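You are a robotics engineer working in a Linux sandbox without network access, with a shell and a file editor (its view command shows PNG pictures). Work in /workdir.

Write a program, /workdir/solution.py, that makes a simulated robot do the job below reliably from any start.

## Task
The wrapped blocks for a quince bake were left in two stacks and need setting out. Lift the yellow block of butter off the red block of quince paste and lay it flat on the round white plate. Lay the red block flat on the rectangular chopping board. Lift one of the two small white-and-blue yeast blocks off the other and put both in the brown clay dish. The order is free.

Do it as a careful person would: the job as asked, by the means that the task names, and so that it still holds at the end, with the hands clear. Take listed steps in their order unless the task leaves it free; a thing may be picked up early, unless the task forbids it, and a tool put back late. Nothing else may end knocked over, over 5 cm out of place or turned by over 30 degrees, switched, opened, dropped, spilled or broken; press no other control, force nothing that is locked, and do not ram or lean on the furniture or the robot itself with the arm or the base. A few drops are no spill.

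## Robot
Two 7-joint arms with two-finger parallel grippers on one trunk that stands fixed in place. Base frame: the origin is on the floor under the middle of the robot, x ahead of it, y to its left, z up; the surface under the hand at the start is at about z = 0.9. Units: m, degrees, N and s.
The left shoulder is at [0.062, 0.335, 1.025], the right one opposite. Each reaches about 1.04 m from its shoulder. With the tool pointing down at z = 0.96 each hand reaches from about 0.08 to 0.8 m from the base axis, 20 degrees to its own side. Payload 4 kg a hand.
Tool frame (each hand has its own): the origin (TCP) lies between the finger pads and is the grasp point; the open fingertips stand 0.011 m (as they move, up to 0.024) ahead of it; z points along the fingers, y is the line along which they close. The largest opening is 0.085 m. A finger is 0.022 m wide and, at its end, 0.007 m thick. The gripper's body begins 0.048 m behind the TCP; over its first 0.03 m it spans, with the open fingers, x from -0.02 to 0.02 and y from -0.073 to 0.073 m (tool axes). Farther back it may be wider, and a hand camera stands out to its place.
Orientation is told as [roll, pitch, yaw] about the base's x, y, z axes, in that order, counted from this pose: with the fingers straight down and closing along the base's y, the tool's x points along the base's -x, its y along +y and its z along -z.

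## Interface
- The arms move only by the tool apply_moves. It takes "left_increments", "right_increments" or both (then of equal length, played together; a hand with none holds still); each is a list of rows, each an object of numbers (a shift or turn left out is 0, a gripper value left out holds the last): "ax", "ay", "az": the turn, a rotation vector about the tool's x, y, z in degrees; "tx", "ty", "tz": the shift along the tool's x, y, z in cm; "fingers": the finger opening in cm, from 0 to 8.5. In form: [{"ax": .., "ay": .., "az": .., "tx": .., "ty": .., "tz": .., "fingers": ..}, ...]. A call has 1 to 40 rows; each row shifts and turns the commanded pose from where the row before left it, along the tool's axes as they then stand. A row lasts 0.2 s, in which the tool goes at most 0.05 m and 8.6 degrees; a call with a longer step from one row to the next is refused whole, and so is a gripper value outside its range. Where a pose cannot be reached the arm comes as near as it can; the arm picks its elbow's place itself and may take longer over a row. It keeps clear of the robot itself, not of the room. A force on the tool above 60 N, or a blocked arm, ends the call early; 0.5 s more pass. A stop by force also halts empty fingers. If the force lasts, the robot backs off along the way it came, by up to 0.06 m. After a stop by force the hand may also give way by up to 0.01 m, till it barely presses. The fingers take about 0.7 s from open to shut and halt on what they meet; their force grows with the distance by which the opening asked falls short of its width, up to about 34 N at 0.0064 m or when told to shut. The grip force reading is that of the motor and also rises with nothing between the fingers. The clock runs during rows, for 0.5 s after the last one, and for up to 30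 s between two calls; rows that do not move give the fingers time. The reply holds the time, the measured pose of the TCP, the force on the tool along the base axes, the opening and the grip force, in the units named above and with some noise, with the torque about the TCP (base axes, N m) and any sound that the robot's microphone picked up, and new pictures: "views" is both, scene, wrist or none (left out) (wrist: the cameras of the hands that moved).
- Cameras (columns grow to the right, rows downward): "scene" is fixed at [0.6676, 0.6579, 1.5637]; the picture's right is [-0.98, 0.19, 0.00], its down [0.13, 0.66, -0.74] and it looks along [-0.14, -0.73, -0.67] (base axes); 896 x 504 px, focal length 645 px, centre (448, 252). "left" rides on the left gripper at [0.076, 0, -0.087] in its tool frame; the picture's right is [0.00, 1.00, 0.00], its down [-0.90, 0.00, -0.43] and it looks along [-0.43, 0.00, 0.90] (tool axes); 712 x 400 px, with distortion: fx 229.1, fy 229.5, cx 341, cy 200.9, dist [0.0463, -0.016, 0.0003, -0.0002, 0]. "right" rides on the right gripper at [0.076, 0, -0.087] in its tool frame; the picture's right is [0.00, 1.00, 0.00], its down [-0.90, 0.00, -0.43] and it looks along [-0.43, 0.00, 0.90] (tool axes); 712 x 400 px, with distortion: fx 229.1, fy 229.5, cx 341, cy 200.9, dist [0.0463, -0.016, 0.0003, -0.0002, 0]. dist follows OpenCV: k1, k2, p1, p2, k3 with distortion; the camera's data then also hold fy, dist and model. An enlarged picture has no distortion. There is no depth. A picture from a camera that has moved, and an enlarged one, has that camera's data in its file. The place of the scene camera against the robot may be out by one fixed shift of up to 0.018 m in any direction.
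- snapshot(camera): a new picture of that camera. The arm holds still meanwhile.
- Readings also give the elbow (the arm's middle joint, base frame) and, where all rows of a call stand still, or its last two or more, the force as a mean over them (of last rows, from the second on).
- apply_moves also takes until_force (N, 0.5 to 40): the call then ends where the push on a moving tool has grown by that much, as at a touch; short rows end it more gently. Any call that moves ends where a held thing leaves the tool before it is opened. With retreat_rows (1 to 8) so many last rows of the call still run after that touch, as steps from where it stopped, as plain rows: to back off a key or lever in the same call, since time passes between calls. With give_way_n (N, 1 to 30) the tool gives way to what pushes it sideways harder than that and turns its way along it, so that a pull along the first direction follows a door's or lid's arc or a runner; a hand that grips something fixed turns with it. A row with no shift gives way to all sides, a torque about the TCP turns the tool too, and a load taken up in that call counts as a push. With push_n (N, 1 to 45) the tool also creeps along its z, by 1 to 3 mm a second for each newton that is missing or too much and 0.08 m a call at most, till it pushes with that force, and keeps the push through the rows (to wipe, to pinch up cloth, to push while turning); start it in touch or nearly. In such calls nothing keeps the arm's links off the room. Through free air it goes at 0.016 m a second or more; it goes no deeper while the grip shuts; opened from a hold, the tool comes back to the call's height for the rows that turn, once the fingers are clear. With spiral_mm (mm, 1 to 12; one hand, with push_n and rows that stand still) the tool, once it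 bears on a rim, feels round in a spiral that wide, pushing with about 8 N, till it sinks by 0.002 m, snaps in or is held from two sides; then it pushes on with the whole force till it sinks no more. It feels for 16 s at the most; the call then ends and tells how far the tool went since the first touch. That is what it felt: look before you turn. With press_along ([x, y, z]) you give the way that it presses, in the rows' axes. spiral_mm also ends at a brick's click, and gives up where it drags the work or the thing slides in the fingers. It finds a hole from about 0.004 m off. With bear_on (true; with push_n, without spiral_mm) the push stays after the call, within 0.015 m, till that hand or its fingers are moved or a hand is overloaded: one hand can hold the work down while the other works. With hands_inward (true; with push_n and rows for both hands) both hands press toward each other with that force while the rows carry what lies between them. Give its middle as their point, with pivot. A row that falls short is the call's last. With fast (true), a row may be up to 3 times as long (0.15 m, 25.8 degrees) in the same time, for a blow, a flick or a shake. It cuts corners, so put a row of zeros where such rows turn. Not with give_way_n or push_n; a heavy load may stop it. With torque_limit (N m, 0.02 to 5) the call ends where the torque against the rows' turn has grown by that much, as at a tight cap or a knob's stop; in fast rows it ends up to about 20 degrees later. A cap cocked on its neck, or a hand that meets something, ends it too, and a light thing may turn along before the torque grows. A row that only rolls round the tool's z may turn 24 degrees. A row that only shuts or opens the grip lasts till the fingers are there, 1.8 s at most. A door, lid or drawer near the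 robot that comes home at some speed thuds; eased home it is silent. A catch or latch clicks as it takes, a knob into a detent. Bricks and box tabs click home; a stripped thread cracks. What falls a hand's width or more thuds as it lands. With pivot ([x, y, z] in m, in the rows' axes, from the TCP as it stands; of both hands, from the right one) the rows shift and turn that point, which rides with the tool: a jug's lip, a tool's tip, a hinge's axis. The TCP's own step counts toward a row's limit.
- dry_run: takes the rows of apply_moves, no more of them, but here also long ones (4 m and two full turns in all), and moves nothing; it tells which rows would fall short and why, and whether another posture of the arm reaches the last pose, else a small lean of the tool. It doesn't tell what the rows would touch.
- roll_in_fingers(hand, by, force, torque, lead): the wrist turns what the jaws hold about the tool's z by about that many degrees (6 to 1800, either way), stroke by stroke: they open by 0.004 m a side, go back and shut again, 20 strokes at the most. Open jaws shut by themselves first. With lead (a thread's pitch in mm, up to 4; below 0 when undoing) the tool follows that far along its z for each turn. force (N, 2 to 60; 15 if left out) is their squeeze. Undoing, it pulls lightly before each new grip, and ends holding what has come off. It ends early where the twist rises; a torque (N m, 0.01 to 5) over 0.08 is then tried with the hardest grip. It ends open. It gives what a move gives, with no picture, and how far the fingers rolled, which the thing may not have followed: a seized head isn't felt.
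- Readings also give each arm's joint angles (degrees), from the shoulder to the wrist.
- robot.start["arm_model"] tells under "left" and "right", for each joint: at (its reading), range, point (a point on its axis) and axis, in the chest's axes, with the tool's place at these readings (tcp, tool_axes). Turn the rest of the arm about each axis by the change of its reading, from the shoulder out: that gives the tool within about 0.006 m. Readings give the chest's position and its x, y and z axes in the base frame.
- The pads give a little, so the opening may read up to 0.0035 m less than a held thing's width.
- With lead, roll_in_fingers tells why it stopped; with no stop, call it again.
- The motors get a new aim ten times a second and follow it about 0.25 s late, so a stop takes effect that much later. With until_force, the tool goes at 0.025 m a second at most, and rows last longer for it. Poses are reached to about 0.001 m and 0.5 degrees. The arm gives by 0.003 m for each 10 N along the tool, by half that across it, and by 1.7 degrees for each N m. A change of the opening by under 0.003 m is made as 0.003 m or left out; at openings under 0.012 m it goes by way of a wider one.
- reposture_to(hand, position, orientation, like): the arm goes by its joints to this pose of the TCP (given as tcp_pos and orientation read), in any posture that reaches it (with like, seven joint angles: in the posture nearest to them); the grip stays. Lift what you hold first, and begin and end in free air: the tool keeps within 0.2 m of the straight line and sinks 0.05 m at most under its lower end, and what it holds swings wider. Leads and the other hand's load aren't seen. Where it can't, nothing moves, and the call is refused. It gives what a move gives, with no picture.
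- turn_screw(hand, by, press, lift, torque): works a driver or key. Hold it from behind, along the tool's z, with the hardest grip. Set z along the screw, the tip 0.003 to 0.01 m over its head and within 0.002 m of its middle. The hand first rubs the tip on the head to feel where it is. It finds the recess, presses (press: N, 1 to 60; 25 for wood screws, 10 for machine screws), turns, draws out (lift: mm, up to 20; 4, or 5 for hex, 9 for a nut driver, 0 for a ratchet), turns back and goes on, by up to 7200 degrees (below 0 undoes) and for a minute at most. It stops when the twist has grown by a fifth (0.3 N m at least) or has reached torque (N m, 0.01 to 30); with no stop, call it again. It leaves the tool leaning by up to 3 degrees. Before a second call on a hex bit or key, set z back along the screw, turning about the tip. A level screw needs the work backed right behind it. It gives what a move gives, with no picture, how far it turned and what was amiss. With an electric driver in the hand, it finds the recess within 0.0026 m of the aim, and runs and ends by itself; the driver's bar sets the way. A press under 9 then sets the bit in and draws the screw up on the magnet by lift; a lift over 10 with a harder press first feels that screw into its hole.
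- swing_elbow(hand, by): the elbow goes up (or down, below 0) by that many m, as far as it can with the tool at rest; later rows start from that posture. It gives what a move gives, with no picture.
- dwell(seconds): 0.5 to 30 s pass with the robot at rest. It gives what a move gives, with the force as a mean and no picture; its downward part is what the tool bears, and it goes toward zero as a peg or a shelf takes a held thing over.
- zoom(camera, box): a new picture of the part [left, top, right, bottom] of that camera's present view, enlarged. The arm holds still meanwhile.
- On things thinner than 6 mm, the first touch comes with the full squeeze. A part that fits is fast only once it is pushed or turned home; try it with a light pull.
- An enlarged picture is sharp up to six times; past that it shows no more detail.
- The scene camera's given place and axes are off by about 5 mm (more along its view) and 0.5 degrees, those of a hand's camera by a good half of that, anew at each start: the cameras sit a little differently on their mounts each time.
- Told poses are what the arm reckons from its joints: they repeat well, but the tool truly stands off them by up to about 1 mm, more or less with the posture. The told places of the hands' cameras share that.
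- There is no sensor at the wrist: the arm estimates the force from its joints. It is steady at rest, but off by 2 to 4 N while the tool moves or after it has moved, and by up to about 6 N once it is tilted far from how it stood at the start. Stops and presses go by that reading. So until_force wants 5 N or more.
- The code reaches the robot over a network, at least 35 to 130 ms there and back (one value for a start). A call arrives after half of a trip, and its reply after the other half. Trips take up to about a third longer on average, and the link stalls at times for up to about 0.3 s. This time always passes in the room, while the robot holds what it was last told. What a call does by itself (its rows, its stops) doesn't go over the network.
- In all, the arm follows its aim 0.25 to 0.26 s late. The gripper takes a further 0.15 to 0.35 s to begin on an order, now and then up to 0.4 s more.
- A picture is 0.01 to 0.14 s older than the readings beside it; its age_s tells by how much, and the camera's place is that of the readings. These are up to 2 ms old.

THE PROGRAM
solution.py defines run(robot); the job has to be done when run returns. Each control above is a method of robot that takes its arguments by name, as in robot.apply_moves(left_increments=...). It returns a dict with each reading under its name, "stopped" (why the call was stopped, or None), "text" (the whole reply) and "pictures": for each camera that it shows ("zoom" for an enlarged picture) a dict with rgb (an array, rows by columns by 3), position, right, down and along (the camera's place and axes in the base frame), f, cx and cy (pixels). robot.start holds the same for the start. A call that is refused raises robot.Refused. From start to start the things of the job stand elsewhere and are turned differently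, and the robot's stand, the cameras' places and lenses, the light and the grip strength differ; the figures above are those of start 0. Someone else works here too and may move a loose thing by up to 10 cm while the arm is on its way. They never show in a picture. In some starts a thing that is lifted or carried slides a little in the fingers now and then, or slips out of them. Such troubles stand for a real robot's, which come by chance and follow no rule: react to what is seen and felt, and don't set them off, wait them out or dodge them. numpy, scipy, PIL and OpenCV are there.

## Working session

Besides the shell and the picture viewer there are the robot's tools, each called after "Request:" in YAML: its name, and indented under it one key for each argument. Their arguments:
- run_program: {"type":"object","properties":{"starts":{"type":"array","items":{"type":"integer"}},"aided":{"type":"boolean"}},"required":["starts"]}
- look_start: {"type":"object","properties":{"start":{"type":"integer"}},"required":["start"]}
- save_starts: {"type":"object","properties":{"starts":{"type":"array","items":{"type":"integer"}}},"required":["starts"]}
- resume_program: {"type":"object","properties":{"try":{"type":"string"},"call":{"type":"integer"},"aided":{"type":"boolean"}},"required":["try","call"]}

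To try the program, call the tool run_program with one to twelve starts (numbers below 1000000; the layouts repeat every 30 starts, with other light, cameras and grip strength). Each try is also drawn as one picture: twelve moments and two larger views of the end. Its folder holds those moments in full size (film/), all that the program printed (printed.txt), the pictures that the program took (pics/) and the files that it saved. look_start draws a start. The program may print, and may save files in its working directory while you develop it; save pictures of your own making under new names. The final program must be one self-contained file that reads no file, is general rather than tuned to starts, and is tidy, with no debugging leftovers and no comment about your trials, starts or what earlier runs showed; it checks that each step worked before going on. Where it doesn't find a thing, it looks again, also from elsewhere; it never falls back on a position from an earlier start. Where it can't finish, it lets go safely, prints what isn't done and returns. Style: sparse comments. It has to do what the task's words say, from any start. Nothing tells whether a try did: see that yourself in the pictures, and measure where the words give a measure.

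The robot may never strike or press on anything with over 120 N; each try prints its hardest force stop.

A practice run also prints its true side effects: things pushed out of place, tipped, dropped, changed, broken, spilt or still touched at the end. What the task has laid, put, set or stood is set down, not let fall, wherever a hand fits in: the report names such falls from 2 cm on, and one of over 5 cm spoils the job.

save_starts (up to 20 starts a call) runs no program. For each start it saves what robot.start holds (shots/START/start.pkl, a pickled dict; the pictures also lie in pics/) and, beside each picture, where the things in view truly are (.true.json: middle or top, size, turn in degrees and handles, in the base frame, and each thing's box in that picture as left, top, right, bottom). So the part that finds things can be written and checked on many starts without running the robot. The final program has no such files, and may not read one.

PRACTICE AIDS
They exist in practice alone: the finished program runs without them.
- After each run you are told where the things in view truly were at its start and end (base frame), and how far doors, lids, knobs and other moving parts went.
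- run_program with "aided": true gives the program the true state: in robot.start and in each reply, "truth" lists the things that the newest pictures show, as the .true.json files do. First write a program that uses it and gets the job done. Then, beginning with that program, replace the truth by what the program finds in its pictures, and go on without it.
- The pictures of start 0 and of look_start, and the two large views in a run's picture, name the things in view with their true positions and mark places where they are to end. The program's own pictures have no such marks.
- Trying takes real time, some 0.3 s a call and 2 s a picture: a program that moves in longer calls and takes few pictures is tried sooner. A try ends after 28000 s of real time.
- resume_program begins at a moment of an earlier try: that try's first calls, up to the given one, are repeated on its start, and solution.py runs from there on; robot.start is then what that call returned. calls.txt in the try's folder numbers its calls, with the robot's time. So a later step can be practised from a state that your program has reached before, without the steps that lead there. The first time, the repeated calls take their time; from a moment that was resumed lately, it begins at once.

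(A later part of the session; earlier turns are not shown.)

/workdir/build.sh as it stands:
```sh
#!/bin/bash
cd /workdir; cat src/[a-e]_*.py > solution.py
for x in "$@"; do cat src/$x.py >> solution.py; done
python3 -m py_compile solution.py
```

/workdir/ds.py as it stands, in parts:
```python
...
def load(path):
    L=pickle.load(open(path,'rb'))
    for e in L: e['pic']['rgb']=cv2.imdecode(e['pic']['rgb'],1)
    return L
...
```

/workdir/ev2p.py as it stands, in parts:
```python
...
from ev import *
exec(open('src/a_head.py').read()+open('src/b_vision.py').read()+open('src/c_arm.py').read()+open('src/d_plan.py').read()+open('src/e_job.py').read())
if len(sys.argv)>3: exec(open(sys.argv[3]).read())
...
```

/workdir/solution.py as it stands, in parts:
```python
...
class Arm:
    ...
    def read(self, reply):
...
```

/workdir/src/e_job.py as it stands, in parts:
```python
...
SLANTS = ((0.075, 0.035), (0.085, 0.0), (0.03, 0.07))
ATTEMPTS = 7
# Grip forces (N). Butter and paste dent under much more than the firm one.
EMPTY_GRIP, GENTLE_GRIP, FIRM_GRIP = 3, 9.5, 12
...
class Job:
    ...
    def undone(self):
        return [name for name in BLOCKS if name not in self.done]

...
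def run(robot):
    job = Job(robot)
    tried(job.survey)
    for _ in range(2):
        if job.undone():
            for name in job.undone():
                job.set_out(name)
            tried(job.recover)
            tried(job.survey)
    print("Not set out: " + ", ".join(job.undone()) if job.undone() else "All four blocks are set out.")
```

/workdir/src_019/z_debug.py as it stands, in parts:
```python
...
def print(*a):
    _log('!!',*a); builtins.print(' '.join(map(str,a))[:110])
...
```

```bash
cd /workdir && for s in 150 153 157; do echo == $s; grep "in-hand\|check_load \|!!\|TEST\|>> \|locate  " runs/022_start$s/log.txt | cut -c1-140; done
```

```text
== 150
>> set_out ['butter']
   locate  butter [0.5788 0.0877 0.97  ] up2 tilt0 yaw-180 m0.95 | err [-1.2 -2.3  0. ] true yaw-90 tilt0 
>> pick ['butter']
   TEST SLIDE butter
>> put ['butter']
   in-hand best 0.61 at [ 4. 30.] unslid 0.44
   check_load  butter [0.5733 0.2501 0.9402] up2 tilt0 yaw-106 m0.99 | err [ 9.3 -2.9 -2.8] true yaw-15 tilt12 
   in-hand best 0.62 at [ 4. 32.] unslid 0.45
   check_load  butter [0.5739 0.2501 0.932 ] up2 tilt0 yaw-106 m0.99 | err [10.9 -2.9 -6. ] true yaw-15 tilt8 
   locate  butter [0.569  0.2479 0.929 ] up2 tilt0 yaw-107 m0.97 | err [-0.  -3.1  2. ] true yaw-16 tilt4 
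>> set_out ['quince']
   locate  quince [0.5788 0.0877 0.925 ] up2 tilt0 yaw90 m0.98 | err [-1.2 -2.3  0. ] true yaw0 tilt0 
>> pick ['quince']
   TEST SLIDE quince
>> put ['quince']
   in-hand best 0.69 at [-4.  9.] unslid 0.68
   check_load  quince [0.8115 0.0847 0.9693] up2 tilt0 yaw90 m0.95 | err [11.5 -0.3 11.3] true yaw0 tilt0 
   in-hand best 0.70 at [-4.  9.] unslid 0.67
   check_load  quince [0.8095 0.0871 0.9537] up2 tilt0 yaw90 m0.95 | err [11.5  0.1 10.7] true yaw0 tilt0 
   locate  quince [0.7973 0.0845 0.942 ] up2 tilt0 yaw90 m0.98 | err [-0.7 -2.5 -1. ] true yaw0 tilt0 
>> set_out ['first yeast']
   locate  yeast [ 0.584  -0.0722  0.9525] up2 tilt0 yaw180 m0.98 | err [ 4.  -2.2  0.5] true yaw-90 tilt0 
>> pick ['first yeast']
   TEST SLIDE first yeast
>> put ['first yeast']
   in-hand best 0.81 at [-4.  7.] unslid 0.73
   check_load  yeast [ 0.7802 -0.1948  0.9844] up2 tilt0 yaw-179 m0.82 | err [10.2 -0.8  7.4] true yaw-90 tilt1 
   in-hand best 0.79 at [-4.  6.] unslid 0.69
   check_load  yeast [ 0.776  -0.1952  0.9318] up2 tilt0 yaw-179 m0.82 | err [10.  -0.2  7.8] true yaw-90 tilt0 
   locate  yeast [ 0.7697 -0.1982  0.9235] up2 tilt0 yaw-180 m0.89 | err [ 3.7 -3.2  0.5] true yaw-90 tilt0 
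>> set_out ['second yeast']
   locate  yeast [ 0.5841 -0.0723  0.9175] up2 tilt0 yaw180 m0.98 | err [ 4.1 -2.3  0.5] true yaw-90 tilt0 
>> pick ['second yeast']
   TEST SLIDE second yeast
>> put ['second yeast']
!! second yeast: it has slipped out
   locate  yeast [ 0.6551 -0.1193  0.9175] up2 tilt0 yaw-178 m0.99 | err [ 4.1 -2.3  0.5] true yaw-88 tilt0 
>> pick ['second yeast']
>> put ['second yeast']
   in-hand best 0.98 at [ 0. -1.] unslid 0.98
   check_load  yeast [ 0.726  -0.1952  0.9934] up2 tilt0 yaw-180 m0.98 | err [ 2.  -1.2  0.4] true yaw-90 tilt0 
   in-hand best 0.99 at [0. 0.] unslid 0.99
   check_load  yeast [ 0.7249 -0.196   0.9235] up2 tilt0 yaw-180 m0.98 | err [ 1.9 -0.  -0.5] true yaw-90 tilt0 
   locate  yeast [ 0.7269 -0.199   0.9235] up2 tilt0 yaw-180 m0.81 | err [ 3.9 -3.   0.5] true yaw-90 tilt0 
!! All four blocks are set out.
== 153
>> set_out ['butter']
   locate  butter [0.447  0.2555 0.97  ] up2 tilt0 yaw180 m0.92 | err [-3.   2.5  0. ] true yaw-90 tilt0 
>> pick ['butter']
   TEST SLIDE butter
>> put ['butter']
   in-hand best 0.52 at [ 4. 32.] unslid 0.32
   check_load  butter [0.4058 0.5552 0.9704] up2 tilt0 yaw-75 m0.98 | err [ 8.8  2.2 20.4] true yaw15 tilt1 
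   in-hand best 0.56 at [ 4. 32.] unslid 0.37
   check_load  butter [0.4048 0.5516 0.9472] up2 tilt0 yaw-75 m0.98 | err [ 9.8  2.6 18.2] true yaw15 tilt5 
   locate  butter [0.3916 0.5502 0.929 ] up2 tilt0 yaw105 m0.96 | err [-4.4  1.2  0. ] true yaw15 tilt5 
>> pick ['butter']
>> put ['butter']
   in-hand best 0.99 at [0. 0.] unslid 0.99
   check_load  butter [0.4033 0.5509 0.9695] up2 tilt0 yaw105 m0.98 | err [-2.7 -1.1  0.5] true yaw15 tilt5 
   in-hand best 0.98 at [0. 1.] unslid 0.98
   check_load  butter [0.4044 0.5526 0.9289] up2 tilt0 yaw105 m0.98 | err [-2.6 -0.4 -0.1] true yaw16 tilt1 
   locate  butter [0.4032 0.5521 0.9291] up2 tilt7 yaw105 m0.97 | err [-3.8  0.1  2.1] true yaw16 tilt5 
>> set_out ['quince']
   locate  quince [0.4466 0.2554 0.925 ] up2 tilt0 yaw90 m0.98 | err [-3.4  2.4  0. ] true yaw0 tilt0 
>> pick ['quince']
   TEST SLIDE quince
>> put ['quince']
   in-hand best 0.57 at [-4.  4.] unslid 0.55
   check_load  quince [0.6604 0.1987 0.9752] up2 tilt1 yaw88 m0.97 | err [ 8.4 -0.3 21.2] true yaw-2 tilt0 
   in-hand best 0.56 at [-4.  3.] unslid 0.53
   check_load  quince [0.6621 0.1981 0.9639] up2 tilt0 yaw88 m0.97 | err [ 8.1  0.1 20.9] true yaw-2 tilt0 
   locate  quince [0.6497 0.2016 0.942 ] up2 tilt0 yaw88 m0.95 | err [-3.3  2.6 -1. ] true yaw-2 tilt0 
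>> set_out ['first yeast']
   locate  yeast [0.4482 0.0958 0.9525] up2 tilt0 yaw180 m0.95 | err [-1.8  2.8  0.5] true yaw-90 tilt0 
>> pick ['first yeast']
   TEST SLIDE first yeast
>> put ['first yeast']
   in-hand best 0.73 at [-4.  3.] unslid 0.61
   check_load  yeast [ 0.5085 -0.0316  0.9896] up2 tilt0 yaw130 m0.87 | err [ 2.5 -3.6 10.6] true yaw-140 tilt0 
   in-hand best 0.68 at [-4.  4.] unslid 0.56
   check_load  yeast [ 0.511  -0.0314  0.9334] up2 tilt0 yaw130 m0.87 | err [ 3.  -3.4  9.4] true yaw-140 tilt0 
   locate  yeast [ 0.5029 -0.0266  0.9235] up2 tilt0 yaw130 m0.81 | err [-4.1  0.4  0.5] true yaw-140 tilt0 
>> pick ['first yeast']
>> put ['first yeast']
   in-hand best 0.91 at [0. 1.] unslid 0.91
   check_load  yeast [ 0.5129 -0.0051  0.9923] up2 tilt0 yaw120 m0.98 | err [-2.1 -2.1  0.3] true yaw-150 tilt0 
   in-hand best 0.93 at [0. 1.] unslid 0.93
   check_load  yeast [ 0.5122 -0.0044  0.9239] up2 tilt0 yaw120 m0.98 | err [-2.8 -1.4 -0.1] true yaw-150 tilt0 
   locate  yeast [ 0.5104 -0.0028  0.9235] up2 tilt0 yaw120 m0.92 | err [-4.6  0.2  0.5] true yaw-150 tilt0 
>> set_out ['second yeast']
   locate  yeast [0.4476 0.0962 0.9175] up2 tilt0 yaw180 m0.97 | err [-2.4  3.2  0.5] true yaw-90 tilt0 
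>> pick ['second yeast']
   TEST SLIDE second yeast
>> put ['second yeast']
   in-hand best 0.67 at [-4.  3.] unslid 0.55
   check_load  yeast [ 0.4666 -0.0227  0.9931] up2 tilt1 yaw-159 m0.96 | err [ 4.6  2.3 14.1] true yaw-69 tilt1 
   in-hand best 0.70 at [-4.  5.] unslid 0.60
   check_load  yeast [ 0.4697 -0.0297  0.9892] up2 tilt0 yaw-150 m0.96 | err [3.7 2.3 9.2] true yaw-60 tilt0 
   in-hand best 0.69 at [-4.  4.] unslid 0.58
   check_load  yeast [ 0.4706 -0.0293  0.9336] up2 tilt0 yaw-150 m0.96 | err [4.6 2.7 9.6] true yaw-60 tilt0 
   locate  yeast [ 0.4629 -0.0315  0.9235] up2 tilt0 yaw-150 m0.91 | err [-3.1  0.5  0.5] true yaw-60 tilt0 
!! All four blocks are set out.
== 157
>> set_out ['butter']
   locate  butter [0.5022 0.171  0.97  ] up2 tilt0 yaw-180 m0.94 | err [ 2.2 -0.   0. ] true yaw-90 tilt0 
>> pick ['butter']
   TEST SLIDE butter
>> put ['butter']
   in-hand best 0.70 at [ 4. 28.] unslid 0.54
   check_load  butter [0.5035 0.3385 0.9428] up2 tilt0 yaw-104 m0.99 | err [14.5 -2.5 -8.2] true yaw-15 tilt0 
   in-hand best 0.73 at [ 4. 23.] unslid 0.59
   check_load  butter [0.5039 0.3402 0.9243] up2 tilt0 yaw-90 m0.99 | err [15.9  1.2 -4.7] true yaw-1 tilt5 
   locate  butter [0.4907 0.3403 0.929 ] up2 tilt0 yaw89 m0.96 | err [1.7 1.3 0. ] true yaw-1 tilt5 
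>> pick ['butter']
>> put ['butter']
   in-hand best 0.99 at [-1.  0.] unslid 0.99
   check_load  butter [0.5044 0.3407 0.9708] up2 tilt0 yaw75 m0.97 | err [2.4 0.7 0.8] true yaw-16 tilt5 
   in-hand best 0.95 at [-1.  0.] unslid 0.95
   check_load  butter [0.5032 0.3398 0.9271] up2 tilt1 yaw75 m0.97 | err [2.2 0.8 1.1] true yaw-15 tilt3 
   locate  butter [0.5026 0.3402 0.929 ] up2 tilt0 yaw75 m0.98 | err [2.6 1.2 2. ] true yaw-15 tilt3 
>> set_out ['quince']
   locate  quince [0.5022 0.171  0.925 ] up2 tilt0 yaw90 m0.98 | err [ 2.2 -0.   0. ] true yaw0 tilt0 
>> pick ['quince']
   TEST SLIDE quince
>> put ['quince']
   in-hand best 0.68 at [ 1. -3.] unslid 0.68
   check_load  quince [0.7338 0.1703 0.9757] up2 tilt0 yaw90 m0.92 | err [13.8  1.3 18.7] true yaw0 tilt0 
   in-hand best 0.67 at [ 1. -2.] unslid 0.67
   check_load  quince [0.7316 0.1724 0.9621] up2 tilt0 yaw91 m0.92 | err [13.6  1.4 19.1] true yaw0 tilt0 
   in-hand best 0.68 at [ 1. -3.] unslid 0.68
   check_load  quince [0.7319 0.1726 0.9768] up2 tilt0 yaw90 m0.92 | err [13.9  1.6 18.8] true yaw0 tilt0 
   in-hand best 0.68 at [ 0. -1.] unslid 0.68
   check_load  quince [0.7321 0.1727 0.9617] up2 tilt0 yaw91 m0.92 | err [14.1  1.7 18.7] true yaw0 tilt0 
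   in-hand best 0.68 at [ 0. -1.] unslid 0.68
   check_load  quince [0.7309 0.1732 0.9769] up2 tilt0 yaw91 m0.92 | err [13.9  1.2 18.9] true yaw0 tilt0 
   in-hand best 0.67 at [-2.  1.] unslid 0.67
   check_load  quince [0.7317 0.1735 0.9615] up2 tilt0 yaw90 m0.92 | err [13.7  1.5 18.5] true yaw0 tilt0 
   in-hand best 0.68 at [ 1. -2.] unslid 0.68
   check_load  quince [0.7311 0.1732 0.9776] up2 tilt0 yaw91 m0.92 | err [14.1  1.2 18.6] true yaw0 tilt0 
   in-hand best 0.67 at [-2.  1.] unslid 0.67
   check_load  quince [0.7323 0.1729 0.9617] up2 tilt0 yaw91 m0.92 | err [14.3  1.9 18.7] true yaw0 tilt0 
!! quince: it did not come to rest on the board
   locate  quince [0.4909 0.1722 0.925 ] up2 tilt0 yaw89 m0.98 | err [1.9 0.2 0. ] true yaw-1 tilt0 
>> pick ['quince']
>> put ['quince']
   in-hand best 0.95 at [-1.  2.] unslid 0.95
   check_load  quince [0.7318 0.1723 0.9776] up2 tilt0 yaw90 m0.90 | err [ 1.8  1.3 -0.4] true yaw0 tilt1 
   in-hand best 0.96 at [0. 1.] unslid 0.96
   check_load  quince [0.7321 0.1724 0.9426] up2 tilt0 yaw90 m0.90 | err [ 2.1  1.4 -0.4] true yaw0 tilt0 
   locate  quince [0.7324 0.172  0.942 ] up2 tilt0 yaw90 m0.98 | err [ 2.4  1.  -1. ] true yaw0 tilt0 
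>> set_out ['first yeast']
   locate  yeast [0.4976 0.005  0.9525] up2 tilt0 yaw180 m0.96 | err [-2.4 -6.   0.5] true yaw-90 tilt0 
>> pick ['first yeast']
   TEST SLIDE first yeast
>> put ['first yeast']
   in-hand best 0.52 at [-4. 29.] unslid 0.45
   check_load  yeast [ 0.6953 -0.1028  0.9933] up2 tilt0 yaw99 m0.88 | err [ 3.3  1.2 14.3] true yaw-170 tilt0 
   in-hand best 0.45 at [-4.  4.] unslid 0.38
   check_load  yeast [ 0.6985 -0.1009  0.9373] up2 tilt0 yaw99 m0.88 | err [ 3.5  1.1 13.3] true yaw-170 tilt0 
   locate  yeast [ 0.6914 -0.1063  0.9235] up2 tilt0 yaw99 m0.92 | err [-3.6 -4.3  0.5] true yaw-170 tilt0 
>> set_out ['second yeast']
   locate  yeast [0.4975 0.0052 0.9175] up2 tilt0 yaw180 m0.97 | err [-2.5 -5.8  0.5] true yaw-90 tilt0 
>> pick ['second yeast']
   TEST SLIDE second yeast
>> put ['second yeast']
   in-hand best 0.54 at [-4. 32.] unslid 0.44
   check_load  yeast [ 0.6471 -0.1107  0.9931] up2 tilt1 yaw100 m0.98 | err [ 2.1  0.3 14.1] true yaw-170 tilt0 
   in-hand best 0.51 at [-4.  6.] unslid 0.46
   check_load  yeast [ 0.6477 -0.1106  0.9378] up2 tilt0 yaw100 m0.98 | err [ 2.7  0.4 13.8] true yaw-170 tilt0 
   locate  yeast [ 0.6416 -0.1158  0.9235] up2 tilt0 yaw99 m0.75 | err [-3.4 -4.8  0.5] true yaw-170 tilt0 
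!! All four blocks are set out.
```

```bash
cd /workdir && python3 - <<'E'
import glob,pickle,numpy as np
rows=[]
for f in sorted(glob.glob('runs/0[12]*/log.pkl')):
    if f.split('/')[1][:3] in('017','018'): continue
    try: L=pickle.load(open(f,'rb'))
    except Exception as e: continue
    b=p=None
    for e in L:
        for t in e.get('truth',[]):
            if t['name']=='butter pack' and 'centre' in t: b=t
            if t['name']=='dessert plate' and 'centre' in t: p=t
    if b and p:
        d=np.array(b['centre'])-p['centre']
        a=np.radians(b['yaw']); 
        rows.append((f.split('/')[1],b['tilt'],b['centre'][2],round(1000*(d[0]*np.cos(a)+d[1]*np.sin(a)),1),round(1000*(-d[0]*np.sin(a)+d[1]*np.cos(a)),1),round((b['yaw']-p['yaw'])%90,1),round((b['yaw']-p['yaw'])%30,1),round((b['yaw']-p['yaw'])%22.5,1)))
print(b,p)
for r in sorted(rows,key=lambda r:r[5]): print(r)
E
```

```text
{'name': 'butter pack', 'centre': [0.5, 0.339, 0.927], 'size': [0.1, 0.06, 0.04], 'yaw': -15.0, 'tilt': 3, 'foot_top_z': [0.904, 0.949]} {'name': 'dessert plate', 'centre': [0.502, 0.339, 0.91], 'size': [0.19, 0.19, 0.02], 'yaw': -179.0, 'tilt': 0, 'foot_top_z': [0.9, 0.92]}
('010_start0', 0, 0.928, np.float64(0.0), np.float64(1.0), 0.0, 0.0, 0.0)
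('011_start0', 0, 0.928, np.float64(0.0), np.float64(1.0), 0.0, 0.0, 0.0)
('010_start1', 3, 0.927, np.float64(-0.7), np.float64(1.2), 1.0, 1.0, 1.0)
('014_start61', 0, 0.929, np.float64(0.0), np.float64(0.0), 1.0, 1.0, 1.0)
('019_start121', 1, 0.929, np.float64(-0.7), np.float64(1.2), 1.0, 1.0, 1.0)
('016_start91', 3, 0.927, np.float64(2.7), np.float64(2.4), 2.0, 2.0, 2.0)
('016_start94', 3, 0.927, np.float64(0.4), np.float64(-2.2), 7.0, 7.0, 7.0)
('011_start13', 3, 0.963, np.float64(-1.4), np.float64(2.4), 8.0, 8.0, 8.0)
('012_start13', 1, 0.929, np.float64(-0.7), np.float64(1.2), 8.0, 8.0, 8.0)
('015_start73', 3, 0.927, np.float64(1.9), np.float64(-0.5), 8.0, 8.0, 8.0)
('021_start133', 0, 0.929, np.float64(-0.5), np.float64(-1.9), 8.0, 8.0, 8.0)
('014_start62', 0, 0.929, np.float64(-1.2), np.float64(-3.4), 10.0, 10.0, 10.0)
('010_start15', 3, 0.927, np.float64(-1.9), np.float64(0.5), 11.0, 11.0, 11.0)
('011_start15', 1, 0.929, np.float64(-1.5), np.float64(-1.7), 11.0, 11.0, 11.0)
('015_start75', 3, 0.927, np.float64(0.4), np.float64(-2.2), 12.0, 12.0, 12.0)
('021_start130', 0, 0.929, np.float64(-0.7), np.float64(1.2), 14.0, 14.0, 14.0)
('011_start3', 3, 0.927, np.float64(-1.9), np.float64(0.5), 17.0, 17.0, 17.0)
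('013_start3', 3, 0.927, np.float64(-0.7), np.float64(1.2), 17.0, 17.0, 17.0)
('014_start63', 3, 0.927, np.float64(1.7), np.float64(-1.5), 17.0, 17.0, 17.0)
('019_start123', 5, 0.926, np.float64(0.3), np.float64(1.0), 17.0, 17.0, 17.0)
('022_start153', 5, 0.927, np.float64(-0.4), np.float64(2.2), 19.0, 19.0, 19.0)
('011_start16', 3, 0.926, np.float64(-1.0), np.float64(1.0), 22.0, 22.0, 22.0)
('015_start76', 4, 0.926, np.float64(0.0), np.float64(1.0), 22.0, 22.0, 22.0)
('010_start14', 0, 0.929, np.float64(-1.0), np.float64(1.0), 30.0, 0.0, 7.5)
('012_start44', 3, 0.927, np.float64(2.0), np.float64(0.0), 30.0, 0.0, 7.5)
('013_start14', 0, 0.929, np.float64(-2.0), np.float64(3.0), 30.0, 0.0, 7.5)
('015_start74', 3, 0.927, np.float64(-2.0), np.float64(-1.0), 30.0, 0.0, 7.5)
('010_start9', 0, 0.929, np.float64(-1.0), np.float64(1.0), 34.0, 4.0, 11.5)
('012_start39', 0, 0.929, np.float64(0.0), np.float64(0.0), 34.0, 4.0, 11.5)
('013_start9', 3, 0.927, np.float64(0.0), np.float64(2.0), 34.0, 4.0, 11.5)
('014_start69', 0, 0.929, np.float64(0.0), np.float64(1.0), 34.0, 4.0, 11.5)
('019_start129', 3, 0.927, np.float64(-2.0), np.float64(-1.0), 34.0, 4.0, 11.5)
('015_start72', 0, 0.929, np.float64(-0.3), np.float64(1.0), 35.0, 5.0, 12.5)
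('010_start12', 1, 0.929, np.float64(-0.7), np.float64(-1.2), 36.0, 6.0, 13.5)
('010_start17', 5, 0.928, np.float64(-10.0), np.float64(1.0), 41.0, 11.0, 18.5)
('015_start77', 3, 0.927, np.float64(-2.0), np.float64(0.0), 41.0, 11.0, 18.5)
('021_start137', 0, 0.929, np.float64(-1.0), np.float64(2.0), 41.0, 11.0, 18.5)
('011_start10', 0, 0.928, np.float64(-0.7), np.float64(0.7), 44.0, 14.0, 21.5)
('014_start70', 2, 0.928, np.float64(-1.4), np.float64(-1.4), 44.0, 14.0, 21.5)
('013_start35', 3, 0.927, np.float64(2.0), np.float64(1.0), 45.0, 15.0, 0.0)
('014_start65', 1, 0.928, np.float64(0.0), np.float64(2.0), 45.0, 15.0, 0.0)
('019_start125', 5, 0.927, np.float64(0.0), np.float64(4.0), 45.0, 15.0, 0.0)
('012_start35', 0, 0.97, np.float64(287.1), np.float64(-170.0), 46.0, 16.0, 1.0)
('011_start2', 0, 0.929, np.float64(-0.4), np.float64(1.4), 55.0, 25.0, 10.0)
('019_start122', 3, 0.927, np.float64(1.7), np.float64(-1.0), 55.0, 25.0, 10.0)
('011_start4', 4, 0.926, np.float64(0.0), np.float64(0.0), 67.0, 7.0, 22.0)
('012_start34', 5, 0.926, np.float64(-0.5), np.float64(1.9), 67.0, 7.0, 22.0)
('014_start64', 5, 0.927, np.float64(0.4), np.float64(2.2), 67.0, 7.0, 22.0)
('019_start124', 3, 0.926, np.float64(1.0), np.float64(0.3), 67.0, 7.0, 22.0)
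('010_start7', 3, 0.926, np.float64(0.5), np.float64(-1.9), 74.0, 14.0, 6.5)
('014_start67', 0, 0.929, np.float64(-0.3), np.float64(1.0), 74.0, 14.0, 6.5)
('019_start120', 0, 0.929, np.float64(-0.3), np.float64(1.0), 74.0, 14.0, 6.5)
('019_start127', 3, 0.927, np.float64(-1.7), np.float64(-1.5), 74.0, 14.0, 6.5)
('022_start150', 4, 0.927, np.float64(-4.5), np.float64(-2.3), 74.0, 14.0, 6.5)
('022_start157', 3, 0.927, np.float64(-1.9), np.float64(-0.5), 74.0, 14.0, 6.5)
('014_start60', 1, 0.929, np.float64(0.7), np.float64(1.2), 75.0, 15.0, 7.5)
('016_start90', 3, 0.927, np.float64(1.4), np.float64(2.4), 75.0, 15.0, 7.5)
('011_start6', 0, 0.928, np.float64(1.0), np.float64(0.0), 78.0, 18.0, 10.5)
('014_start66', 0, 0.929, np.float64(0.0), np.float64(1.0), 78.0, 18.0, 10.5)
('015_start78', 1, 0.929, np.float64(0.0), np.float64(-2.0), 78.0, 18.0, 10.5)
('019_start126', 0, 0.929, np.float64(2.0), np.float64(-2.0), 78.0, 18.0, 10.5)
('011_start18', 3, 0.927, np.float64(-1.0), np.float64(-4.0), 80.0, 20.0, 12.5)
('012_start48', 0, 0.929, np.float64(-1.0), np.float64(1.0), 80.0, 20.0, 12.5)
('013_start48', 0, 0.929, np.float64(-1.0), np.float64(2.0), 80.0, 20.0, 12.5)
('021_start138', 1, 0.929, np.float64(1.0), np.float64(0.0), 80.0, 20.0, 12.5)
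('013_start11', 0, 0.929, np.float64(-0.9), np.float64(0.5), 83.0, 23.0, 15.5)
('014_start71', 0, 0.929, np.float64(-0.4), np.float64(1.4), 83.0, 23.0, 15.5)
('010_start8', 3, 0.927, np.float64(2.0), np.float64(-2.0), 84.0, 24.0, 16.5)
('014_start68', 0, 0.929, np.float64(0.0), np.float64(0.0), 84.0, 24.0, 16.5)
('016_start98', 0, 0.929, np.float64(-1.0), np.float64(0.0), 84.0, 24.0, 16.5)
('019_start128', 1, 0.929, np.float64(1.0), np.float64(0.0), 84.0, 24.0, 16.5)
('011_start19', 3, 0.927, np.float64(-0.9), np.float64(-3.0), 85.0, 25.0, 17.5)
('015_start79', 1, 0.929, np.float64(0.0), np.float64(3.0), 86.0, 26.0, 18.5)
```

```bash
cd /workdir && python3 - <<'E'
def sub(p,a,b):
    s=open(p).read(); assert s.count(a)==1,(p,a); open(p,'w').write(s.replace(a,b))
sub('src/e_job.py','ATTEMPTS = 7\n','ROUNDS, ATTEMPTS = 3, 7\n')
sub('src/e_job.py','    for _ in range(2):\n        if job.undone():','    for _ in range(ROUNDS):\n        if job.undone():')
E
./build.sh && rm -rf src_final && cp -r src src_final && md5sum solution.py && awk 'length>120' solution.py; grep -c "development\|truth\|pickle" solution.py; tail -45 solution.py
```

```text
08e97b13f179cbda120cacd9726a54c0  solution.py
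0
        self.let_go()

    def is_set_out(self, name):
        block, place = self.things[name], self.place_for(name)
        leaves_room = name != "first yeast" or "second yeast" in self.done or apart(block.pos, place.pos) > 0.015
        return lies_in(block, place) and leaves_room

    def can_grip(self, name):
        return any(best_grip(arm, self.things[name], self.place_for(name), self.obstacles(name)) for arm in self.arms)

    def set_out(self, name):
        """Bring the block to its place and see it there. One that fell there is set down anew."""
        fell, dead_ends = False, 0
        for attempt in range(ATTEMPTS + 1):
            try:
                self.recover()
                self.locate(name)
                for landmark in reversed(self.landmarks(name)):
                    if landmark not in self.things:
                        self.locate(landmark)
                if self.is_set_out(name) and not (fell and self.can_grip(name)):
                    self.done.add(name)
                    return
                if attempt < ATTEMPTS:
                    self.pick(name, FIRM_GRIP if fell else GENTLE_GRIP)
                    fell = True
                    self.put()
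                    fell = False
            except Trouble as trouble:
                print(f"{name}: {trouble}")
                dead_ends += isinstance(trouble, DeadEnd)
                if dead_ends == 2:
                    return


def run(robot):
    job = Job(robot)
    tried(job.survey)
    for _ in range(ROUNDS):
        if job.undone():
            for name in job.undone():
                job.set_out(name)
            tried(job.recover)
            tried(job.survey)
    print("Not set out: " + ", ".join(job.undone()) if job.undone() else "All four blocks are set out.")
```

Request:
run_program:
  starts: [20,21,22,23,24,25,26,27,28,29]

```text
start 20: the program ran to its end; ended at 161 s after 127 calls; force stops 0; side effects: none; picture: runs/023_start20/film.png
truly, at the start (base frame, m): butter pack middle [0.45, 0.105, 0.97], turned -90.0 degrees; dessert plate top [0.453, 0.445, 0.904], turned 93.0 degrees; quince paste pack middle [0.45, 0.105, 0.925], turned 0.0 degrees; wooden board middle [0.68, 0.105, 0.909], turned -90.0 degrees; yeast pack middle [0.45, -0.055, 0.952], turned -90.0 degrees; clay dish top [0.605, -0.306, 0.906], turned 100.0 degrees; yeast pack middle [0.45, -0.055, 0.917], turned -90.0 degrees; dessert plate middle [0.453, 0.445, 0.91], turned 93.0 degrees; clay dish middle [0.605, -0.306, 0.921], turned 100.0 degrees
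truly, at the end (base frame, m): butter pack middle [0.453, 0.445, 0.929], turned 0.0 degrees; dessert plate top [0.453, 0.445, 0.904], turned 93.0 degrees; quince paste pack middle [0.679, 0.106, 0.943], turned 0.0 degrees; wooden board middle [0.68, 0.105, 0.909], turned -90.0 degrees; yeast pack middle [0.629, -0.309, 0.926], turned 160.0 degrees; clay dish top [0.605, -0.306, 0.906], turned 100.0 degrees; yeast pack middle [0.583, -0.31, 0.923], turned 180.0 degrees; serving spoon middle [0.624, 0.582, 1.066], turned -119.0 degrees; nylon turner middle [0.607, 0.613, 1.035], turned -179.0 degrees; whisk middle [0.678, 0.605, 1.084], turned -14.0 degrees; ladle middle [0.627, 0.64, 1.052], turned 118.0 degrees; dessert plate middle [0.453, 0.445, 0.91], turned 93.0 degrees; clay dish middle [0.605, -0.306, 0.921], turned 100.0 degrees
truly, parts that move: wide top drawer slides from 0 (shut) to 400 (open) mm: 0 at the start, 0 to 0 on the way, 0 at the end; soap pump slides from 0 (shut) to 18 (open) mm: -0 at the start, -0 to -0 on the way, -0 at the end; front right burner knob turns from 0 (shut) to 170 (open) degrees: 0 at the start, 0 to 0 on the way, 0 at the end; wide middle drawer slides from 0 (shut) to 400 (open) mm: 0 at the start, 0 to 0 on the way, 0 at the end; tap temperature collar turns from 0 (shut) to 60 (open) degrees: 0 at the start, 0 to 0 on the way, 0 at the end; tap lever turns from 0 (shut) to 28 (open) degrees: -0 at the start, -0 to -0 on the way, -0 at the end
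first yeast: it has slipped out
All four blocks are set out.

start 21: the program ran to its end; ended at 145 s after 111 calls; force stops 0; side effects: none; picture: runs/023_start21/film.png
truly, at the start (base frame, m): butter pack middle [0.563, 0.04, 0.97], turned -90.0 degrees; dessert plate top [0.571, 0.366, 0.904], turned -136.0 degrees; quince paste pack middle [0.563, 0.04, 0.925], turned 0.0 degrees; wooden board middle [0.793, 0.04, 0.909], turned -90.0 degrees; yeast pack middle [0.563, -0.12, 0.952], turned -90.0 degrees; clay dish top [0.543, -0.257, 0.906], turned -82.0 degrees; yeast pack middle [0.563, -0.12, 0.917], turned -90.0 degrees; clay dish middle [0.543, -0.257, 0.921], turned -82.0 degrees; dessert plate middle [0.571, 0.366, 0.91], turned -136.0 degrees
truly, at the end (base frame, m): butter pack middle [0.572, 0.367, 0.928], turned 0.0 degrees; dessert plate top [0.571, 0.366, 0.904], turned -136.0 degrees; quince paste pack middle [0.793, 0.041, 0.943], turned 0.0 degrees; wooden board middle [0.793, 0.04, 0.909], turned -90.0 degrees; yeast pack middle [0.564, -0.249, 0.923], turned -70.0 degrees; clay dish top [0.543, -0.257, 0.906], turned -82.0 degrees; yeast pack middle [0.519, -0.267, 0.923], turned -70.0 degrees; clay dish middle [0.543, -0.257, 0.921], turned -82.0 degrees; dessert plate middle [0.571, 0.366, 0.91], turned -136.0 degrees; serving spoon middle [0.674, 0.582, 1.066], turned -119.0 degrees; nylon turner middle [0.657, 0.613, 1.035], turned -179.0 degrees; ladle middle [0.677, 0.64, 1.052], turned 118.0 degrees; whisk middle [0.728, 0.605, 1.084], turned -14.0 degrees
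truly, parts that move: water filter lever turns from 0 (shut) to 80 (open) degrees: 0 at the start, 0 to 0 on the way, 0 at the end; wide top drawer slides from 0 (shut) to 400 (open) mm: 0 at the start, 0 to 0 on the way, 0 at the end; soap pump slides from 0 (shut) to 18 (open) mm: -0 at the start, -0 to -0 on the way, -0 at the end; wide middle drawer slides from 0 (shut) to 400 (open) mm: 0 at the start, 0 to 0 on the way, 0 at the end
All four blocks are set out.

start 22: the program ran to its end; ended at 191 s after 146 calls; force stops 0; side effects: none; picture: runs/023_start22/film.png
truly, at the start (base frame, m): butter pack middle [0.5, 0.12, 0.97], turned -90.0 degrees; dessert plate top [0.481, 0.367, 0.904], turned 147.0 degrees; quince paste pack middle [0.5, 0.12, 0.925], turned 0.0 degrees; wooden board middle [0.73, 0.12, 0.909], turned -90.0 degrees; yeast pack middle [0.5, -0.04, 0.952], turned -90.0 degrees; clay dish top [0.479, -0.204, 0.906], turned 83.0 degrees; yeast pack middle [0.5, -0.04, 0.917], turned -90.0 degrees; clay dish middle [0.479, -0.204, 0.921], turned 83.0 degrees; dessert plate middle [0.481, 0.367, 0.91], turned 147.0 degrees; soap pump middle [0.854, -0.12, 1.054], slid to -0.0 (shut 0.0, open 0.018); wide top drawer middle [0.609, 0.295, 0.734], slid to 0.0 (shut 0.0, open 0.4)
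truly, at the end (base frame, m): butter pack middle [0.48, 0.367, 0.926], turned -15.0 degrees; dessert plate top [0.481, 0.367, 0.904], turned 147.0 degrees; quince paste pack middle [0.731, 0.118, 0.943], turned 0.0 degrees; wooden board middle [0.73, 0.12, 0.909], turned -90.0 degrees; yeast pack middle [0.501, -0.202, 0.923], turned -90.0 degrees; clay dish top [0.479, -0.204, 0.906], turned 83.0 degrees; yeast pack middle [0.452, -0.203, 0.923], turned -90.0 degrees; dessert plate middle [0.481, 0.367, 0.91], turned 147.0 degrees; water filter lever middle [0.851, -0.44, 1.183], turned to 0.0 degrees (shut 0.0, open 80.0); serving spoon middle [0.674, 0.582, 1.066], turned -119.0 degrees; clay dish middle [0.479, -0.204, 0.921], turned 83.0 degrees; nylon turner middle [0.657, 0.613, 1.035], turned -179.0 degrees; ladle middle [0.677, 0.64, 1.052], turned 118.0 degrees
truly, parts that move: soap pump slides from 0 (shut) to 18 (open) mm: -0 at the start, -0 to -0 on the way, -0 at the end; wide top drawer slides from 0 (shut) to 400 (open) mm: 0 at the start, 0 to 0 on the way, 0 at the end; water filter lever turns from 0 (shut) to 80 (open) degrees: 0 at the start, 0 to 0 on the way, 0 at the end; wide middle drawer slides from 0 (shut) to 400 (open) mm: 0 at the start, 0 to 0 on the way, 0 at the end
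quince: it is not where it was
quince: it has slipped out
All four blocks are set out.

start 23: the program ran to its end; ended at 607 s after 451 calls; force stops 0; side effects: none; picture: runs/023_start23/film.png
truly, at the start (base frame, m): butter pack middle [0.47, -0.01, 0.97], turned -90.0 degrees; dessert plate top [0.607, 0.288, 0.904], turned 57.0 degrees; quince paste pack middle [0.47, -0.01, 0.925], turned 0.0 degrees; wooden board middle [0.752, 0.013, 0.909], turned 168.0 degrees; yeast pack middle [0.47, -0.17, 0.952], turned -90.0 degrees; clay dish top [0.651, -0.311, 0.906], turned -68.0 degrees; yeast pack middle [0.47, -0.17, 0.917], turned -90.0 degrees; dessert plate middle [0.607, 0.288, 0.91], turned 57.0 degrees; clay dish middle [0.651, -0.311, 0.921], turned -68.0 degrees; soap pump middle [0.824, -0.25, 1.054], slid to -0.0 (shut 0.0, open 0.018)
truly, at the end (base frame, m): butter pack middle [0.607, 0.291, 0.927], turned -15.0 degrees; dessert plate top [0.607, 0.288, 0.904], turned 57.0 degrees; quince paste pack middle [0.74, 0.015, 0.943], turned -12.0 degrees; wooden board middle [0.752, 0.013, 0.909], turned 168.0 degrees; yeast pack middle [0.47, -0.17, 0.952], turned -90.0 degrees; clay dish top [0.651, -0.311, 0.906], turned -68.0 degrees; yeast pack middle [0.47, -0.17, 0.917], turned -90.0 degrees; serving spoon middle [0.724, 0.532, 1.066], turned -119.0 degrees; nylon turner middle [0.707, 0.563, 1.035], turned -179.0 degrees; ladle middle [0.727, 0.59, 1.052], turned 118.0 degrees; dessert plate middle [0.607, 0.288, 0.91], turned 57.0 degrees; whisk middle [0.778, 0.555, 1.084], turned -14.0 degrees; clay dish middle [0.651, -0.311, 0.921], turned -68.0 degrees
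truly, parts that move: soap pump slides from 0 (shut) to 18 (open) mm: -0 at the start, -0 to -0 on the way, -0 at the end; wide top drawer slides from 0 (shut) to 400 (open) mm: 0 at the start, 0 to 0 on the way, 0 at the end; wide middle drawer slides from 0 (shut) to 400 (open) mm: 0 at the start, 0 to 0 on the way, 0 at the end
first yeast: it is not where it was
first yeast: it is not where it was
first yeast: it is not where it was
first yeast: it is not where it was
first yeast: it is not where it was
first yeast: it is not where it was
first yeast: it is not where it was
second yeast: the second yeast is not to be seen
second yeast: the second yeast is not to be seen
first yeast: it is not where it was
first yeast: it is not where it was
first yeast: it is not where it was
first yeast: it is not where it was
first yeast: it is not where it was
first yeast: it is not where it was
first yeast: it is not where it was
second yeast: the second yeast is not to be seen
second yeast: the second yeast is not to be seen
first yeast: it is not where it was
first yeast: it is not where it was
first yeast: it is not where it was
first yeast: it is not where it was
first yeast: it is not where it was
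first yeast: it is not where it was
first yeast: it is not where it was
second yeast: the second yeast is not to be seen
second yeast: the second yeast is not to be seen
Not set out: first yeast, second yeast

start 24: the program ran to its end; ended at 166 s after 121 calls; force stops 0; side effects: none; picture: runs/023_start24/film.png
truly, at the start (base frame, m): butter pack middle [0.55, 0.123, 0.97], turned -90.0 degrees; dessert plate top [0.753, 0.371, 0.904], turned -118.0 degrees; quince paste pack middle [0.55, 0.123, 0.925], turned 0.0 degrees; wooden board middle [0.785, 0.079, 0.909], turned -12.0 degrees; yeast pack middle [0.55, -0.037, 0.952], turned -90.0 degrees; clay dish top [0.636, -0.319, 0.906], turned 171.0 degrees; yeast pack middle [0.55, -0.037, 0.917], turned -90.0 degrees; clay dish middle [0.636, -0.319, 0.921], turned 171.0 degrees; dessert plate middle [0.753, 0.371, 0.91], turned -118.0 degrees
truly, at the end (base frame, m): butter pack middle [0.753, 0.373, 0.927], turned 0.0 degrees; dessert plate top [0.753, 0.371, 0.904], turned -118.0 degrees; quince paste pack middle [0.776, 0.08, 0.943], turned -12.0 degrees; wooden board middle [0.785, 0.079, 0.909], turned -12.0 degrees; yeast pack middle [0.659, -0.318, 0.923], turned -90.0 degrees; clay dish top [0.636, -0.319, 0.906], turned 171.0 degrees; yeast pack middle [0.611, -0.317, 0.923], turned -90.0 degrees; clay dish middle [0.636, -0.319, 0.921], turned 171.0 degrees
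truly, parts that move: wide top drawer slides from 0 (shut) to 400 (open) mm: 0 at the start, 0 to 0 on the way, 0 at the end; soap pump slides from 0 (shut) to 18 (open) mm: -0 at the start, -0 to -0 on the way, -0 at the end; wide middle drawer slides from 0 (shut) to 400 (open) mm: 0 at the start, 0 to 0 on the way, 0 at the end; water filter lever turns from 0 (shut) to 80 (open) degrees: 0 at the start, 0 to 0 on the way, 0 at the end
quince: it is not where it was
All four blocks are set out.

start 25: the program ran to its end; ended at 205 s after 173 calls; force stops 0; side effects: none; picture: runs/023_start25/film.png
truly, at the start (base frame, m): butter pack middle [0.507, 0.04, 0.97], turned -90.0 degrees; dessert plate top [0.693, 0.392, 0.904], turned -75.0 degrees; quince paste pack middle [0.507, 0.04, 0.925], turned 0.0 degrees; wooden board middle [0.763, 0.093, 0.909], turned 88.0 degrees; yeast pack middle [0.507, -0.12, 0.952], turned -90.0 degrees; clay dish top [0.591, -0.309, 0.906], turned 133.0 degrees; yeast pack middle [0.507, -0.12, 0.917], turned -90.0 degrees; clay dish middle [0.591, -0.309, 0.921], turned 133.0 degrees; dessert plate middle [0.693, 0.392, 0.91], turned -75.0 degrees
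truly, at the end (base frame, m): butter pack middle [0.692, 0.392, 0.929], turned 0.0 degrees; dessert plate top [0.693, 0.392, 0.904], turned -75.0 degrees; quince paste pack middle [0.765, 0.093, 0.943], turned -2.0 degrees; wooden board middle [0.765, 0.093, 0.909], turned 88.0 degrees; yeast pack middle [0.614, -0.308, 0.923], turned -90.0 degrees; clay dish top [0.591, -0.309, 0.906], turned 133.0 degrees; yeast pack middle [0.565, -0.308, 0.923], turned -90.0 degrees; clay dish middle [0.591, -0.309, 0.921], turned 133.0 degrees
truly, parts that move: wide top drawer slides from 0 (shut) to 400 (open) mm: 0 at the start, 0 to 0 on the way, 0 at the end; soap pump slides from 0 (shut) to 18 (open) mm: -0 at the start, -0 to -0 on the way, -0 at the end; wide middle drawer slides from 0 (shut) to 400 (open) mm: 0 at the start, 0 to 0 on the way, 0 at the end; water filter lever turns from 0 (shut) to 80 (open) degrees: 0 at the start, 0 to 0 on the way, 0 at the end; tap lever turns from 0 (shut) to 28 (open) degrees: -0 at the start, -0 to -0 on the way, -0 at the end
quince: it did not come to rest on the board
first yeast: it has slipped out
All four blocks are set out.

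start 26: the program ran to its end; ended at 139 s after 111 calls; force stops 0; side effects: none; picture: runs/023_start26/film.png
truly, at the start (base frame, m): butter pack middle [0.5, 0.058, 0.97], turned -90.0 degrees; dessert plate top [0.663, 0.365, 0.904], turned 107.0 degrees; quince paste pack middle [0.5, 0.058, 0.925], turned 0.0 degrees; wooden board middle [0.716, 0.103, 0.909], turned -5.0 degrees; yeast pack middle [0.5, -0.102, 0.952], turned -90.0 degrees; clay dish top [0.645, -0.18, 0.906], turned 85.0 degrees; yeast pack middle [0.5, -0.102, 0.917], turned -90.0 degrees; clay dish middle [0.645, -0.18, 0.921], turned 85.0 degrees
truly, at the end (base frame, m): butter pack middle [0.663, 0.364, 0.928], turned 0.0 degrees; dessert plate top [0.663, 0.365, 0.904], turned 107.0 degrees; quince paste pack middle [0.714, 0.102, 0.943], turned -5.0 degrees; wooden board middle [0.716, 0.103, 0.909], turned -5.0 degrees; yeast pack middle [0.668, -0.172, 0.923], turned -80.0 degrees; clay dish top [0.645, -0.18, 0.906], turned 85.0 degrees; yeast pack middle [0.623, -0.181, 0.923], turned -80.0 degrees; water filter lever middle [0.851, -0.39, 1.183], turned to 0.0 degrees (shut 0.0, open 80.0)
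truly, parts that move: water filter lever turns from 0 (shut) to 80 (open) degrees: 0 at the start, 0 to 0 on the way, 0 at the end; wide top drawer slides from 0 (shut) to 400 (open) mm: 0 at the start, 0 to 0 on the way, 0 at the end; soap pump slides from 0 (shut) to 18 (open) mm: -0 at the start, -0 to -0 on the way, -0 at the end; wide middle drawer slides from 0 (shut) to 400 (open) mm: 0 at the start, 0 to 0 on the way, 0 at the end
All four blocks are set out.

start 27: the program ran to its end; ended at 139 s after 111 calls; force stops 0; side effects: none; picture: runs/023_start27/film.png
truly, at the start (base frame, m): butter pack middle [0.5, 0.04, 0.97], turned -90.0 degrees; dessert plate top [0.55, 0.235, 0.904], turned -159.0 degrees; quince paste pack middle [0.5, 0.04, 0.925], turned 0.0 degrees; wooden board middle [0.77, -0.025, 0.909], turned -179.0 degrees; yeast pack middle [0.5, -0.12, 0.952], turned -90.0 degrees; clay dish top [0.671, -0.333, 0.906], turned -25.0 degrees; yeast pack middle [0.5, -0.12, 0.917], turned -90.0 degrees; dessert plate middle [0.55, 0.235, 0.91], turned -159.0 degrees; clay dish middle [0.671, -0.333, 0.921], turned -25.0 degrees; soap pump middle [0.854, -0.2, 1.054], slid to -0.0 (shut 0.0, open 0.018)
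truly, at the end (base frame, m): butter pack middle [0.55, 0.235, 0.926], turned 0.0 degrees; dessert plate top [0.55, 0.235, 0.904], turned -159.0 degrees; quince paste pack middle [0.772, -0.026, 0.943], turned 1.0 degrees; wooden board middle [0.77, -0.025, 0.909], turned -179.0 degrees; yeast pack middle [0.694, -0.332, 0.923], turned -90.0 degrees; clay dish top [0.671, -0.333, 0.906], turned -25.0 degrees; yeast pack middle [0.645, -0.332, 0.923], turned -90.0 degrees; dessert plate middle [0.55, 0.235, 0.91], turned -159.0 degrees
truly, parts that move: soap pump slides from 0 (shut) to 18 (open) mm: -0 at the start, -0 to -0 on the way, -0 at the end; wide top drawer slides from 0 (shut) to 400 (open) mm: 0 at the start, 0 to 0 on the way, 0 at the end; wide middle drawer slides from 0 (shut) to 400 (open) mm: 0 at the start, 0 to 0 on the way, 0 at the end; water filter lever turns from 0 (shut) to 80 (open) degrees: 0 at the start, 0 to 0 on the way, 0 at the end; tap lever turns from 0 (shut) to 28 (open) degrees: -0 at the start, -0 to -0 on the way, -0 at the end; tap temperature collar turns from 0 (shut) to 60 (open) degrees: 0 at the start, 0 to 0 on the way, 0 at the end
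All four blocks are set out.

start 28: the program ran to its end; ended at 242 s after 180 calls; force stops 0; side effects: none; picture: runs/023_start28/film.png
truly, at the start (base frame, m): butter pack middle [0.5, 0.157, 0.97], turned -90.0 degrees; dessert plate top [0.475, 0.448, 0.904], turned -92.0 degrees; quince paste pack middle [0.5, 0.157, 0.925], turned 0.0 degrees; wooden board middle [0.723, 0.132, 0.909], turned 84.0 degrees; yeast pack middle [0.5, -0.003, 0.952], turned -90.0 degrees; clay dish top [0.698, -0.32, 0.906], turned 72.0 degrees; yeast pack middle [0.5, -0.003, 0.917], turned -90.0 degrees; clay dish middle [0.698, -0.32, 0.921], turned 72.0 degrees; soap pump middle [0.854, -0.083, 1.054], slid to -0.0 (shut 0.0, open 0.018); dessert plate middle [0.475, 0.448, 0.91], turned -92.0 degrees; soap dispenser middle [0.864, -0.079, 0.961], turned -70.0 degrees
truly, at the end (base frame, m): butter pack middle [0.476, 0.45, 0.929], turned 0.0 degrees; dessert plate top [0.475, 0.448, 0.904], turned -92.0 degrees; quince paste pack middle [0.724, 0.134, 0.943], turned -6.0 degrees; wooden board middle [0.723, 0.132, 0.909], turned 84.0 degrees; yeast pack middle [0.721, -0.322, 0.923], turned 179.0 degrees; clay dish top [0.698, -0.32, 0.906], turned 72.0 degrees; yeast pack middle [0.673, -0.323, 0.923], turned -180.0 degrees; dessert plate middle [0.475, 0.448, 0.91], turned -92.0 degrees
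truly, parts that move: soap pump slides from 0 (shut) to 18 (open) mm: -0 at the start, -0 to -0 on the way, -0 at the end; wide top drawer slides from 0 (shut) to 400 (open) mm: 0 at the start, 0 to 0 on the way, 0 at the end; front right burner knob turns from 0 (shut) to 170 (open) degrees: 0 at the start, 0 to 0 on the way, 0 at the end; wide middle drawer slides from 0 (shut) to 400 (open) mm: 0 at the start, 0 to 0 on the way, 0 at the end; tap temperature collar turns from 0 (shut) to 60 (open) degrees: 0 at the start, 0 to 0 on the way, 0 at the end; tap lever turns from 0 (shut) to 28 (open) degrees: -0 at the start, -0 to -0 on the way, -0 at the end
second yeast: the first yeast is not where it was
second yeast: the first yeast is not where it was
All four blocks are set out.

start 29: the program ran to its end; ended at 202 s after 124 calls; force stops 0; side effects: none; picture: runs/023_start29/film.png
truly, at the start (base frame, m): butter pack middle [0.5, 0.174, 0.97], turned -90.0 degrees; dessert plate top [0.464, 0.433, 0.904], turned 172.0 degrees; quince paste pack middle [0.5, 0.174, 0.925], turned 0.0 degrees; wooden board middle [0.709, 0.243, 0.909], turned 80.0 degrees; yeast pack middle [0.5, 0.014, 0.952], turned -90.0 degrees; clay dish top [0.664, -0.186, 0.906], turned 70.0 degrees; yeast pack middle [0.5, 0.014, 0.917], turned -90.0 degrees; dessert plate middle [0.464, 0.433, 0.91], turned 172.0 degrees; serving spoon middle [0.674, 0.632, 1.066], turned -119.0 degrees; clay dish middle [0.664, -0.186, 0.921], turned 70.0 degrees; nylon turner middle [0.657, 0.663, 1.035], turned -179.0 degrees; wide top drawer middle [0.609, 0.345, 0.734], slid to 0.0 (shut 0.0, open 0.4)
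truly, at the end (base frame, m): butter pack middle [0.465, 0.432, 0.929], turned 30.0 degrees; dessert plate top [0.464, 0.433, 0.904], turned 172.0 degrees; quince paste pack middle [0.71, 0.241, 0.943], turned -10.0 degrees; wooden board middle [0.709, 0.243, 0.909], turned 80.0 degrees; yeast pack middle [0.689, -0.189, 0.923], turned -180.0 degrees; clay dish top [0.664, -0.186, 0.906], turned 70.0 degrees; yeast pack middle [0.641, -0.188, 0.923], turned -180.0 degrees; water filter lever middle [0.851, -0.39, 1.183], turned to 0.0 degrees (shut 0.0, open 80.0); dessert plate middle [0.464, 0.433, 0.91], turned 172.0 degrees
truly, parts that move: wide top drawer slides from 0 (shut) to 400 (open) mm: 0 at the start, 0 to 0 on the way, 0 at the end; water filter lever turns from 0 (shut) to 80 (open) degrees: 0 at the start, 0 to 0 on the way, 0 at the end; soap pump slides from 0 (shut) to 18 (open) mm: -0 at the start, -0 to -0 on the way, -0 at the end; wide middle drawer slides from 0 (shut) to 400 (open) mm: 0 at the start, 0 to 0 on the way, 0 at the end
All four blocks are set out.
```

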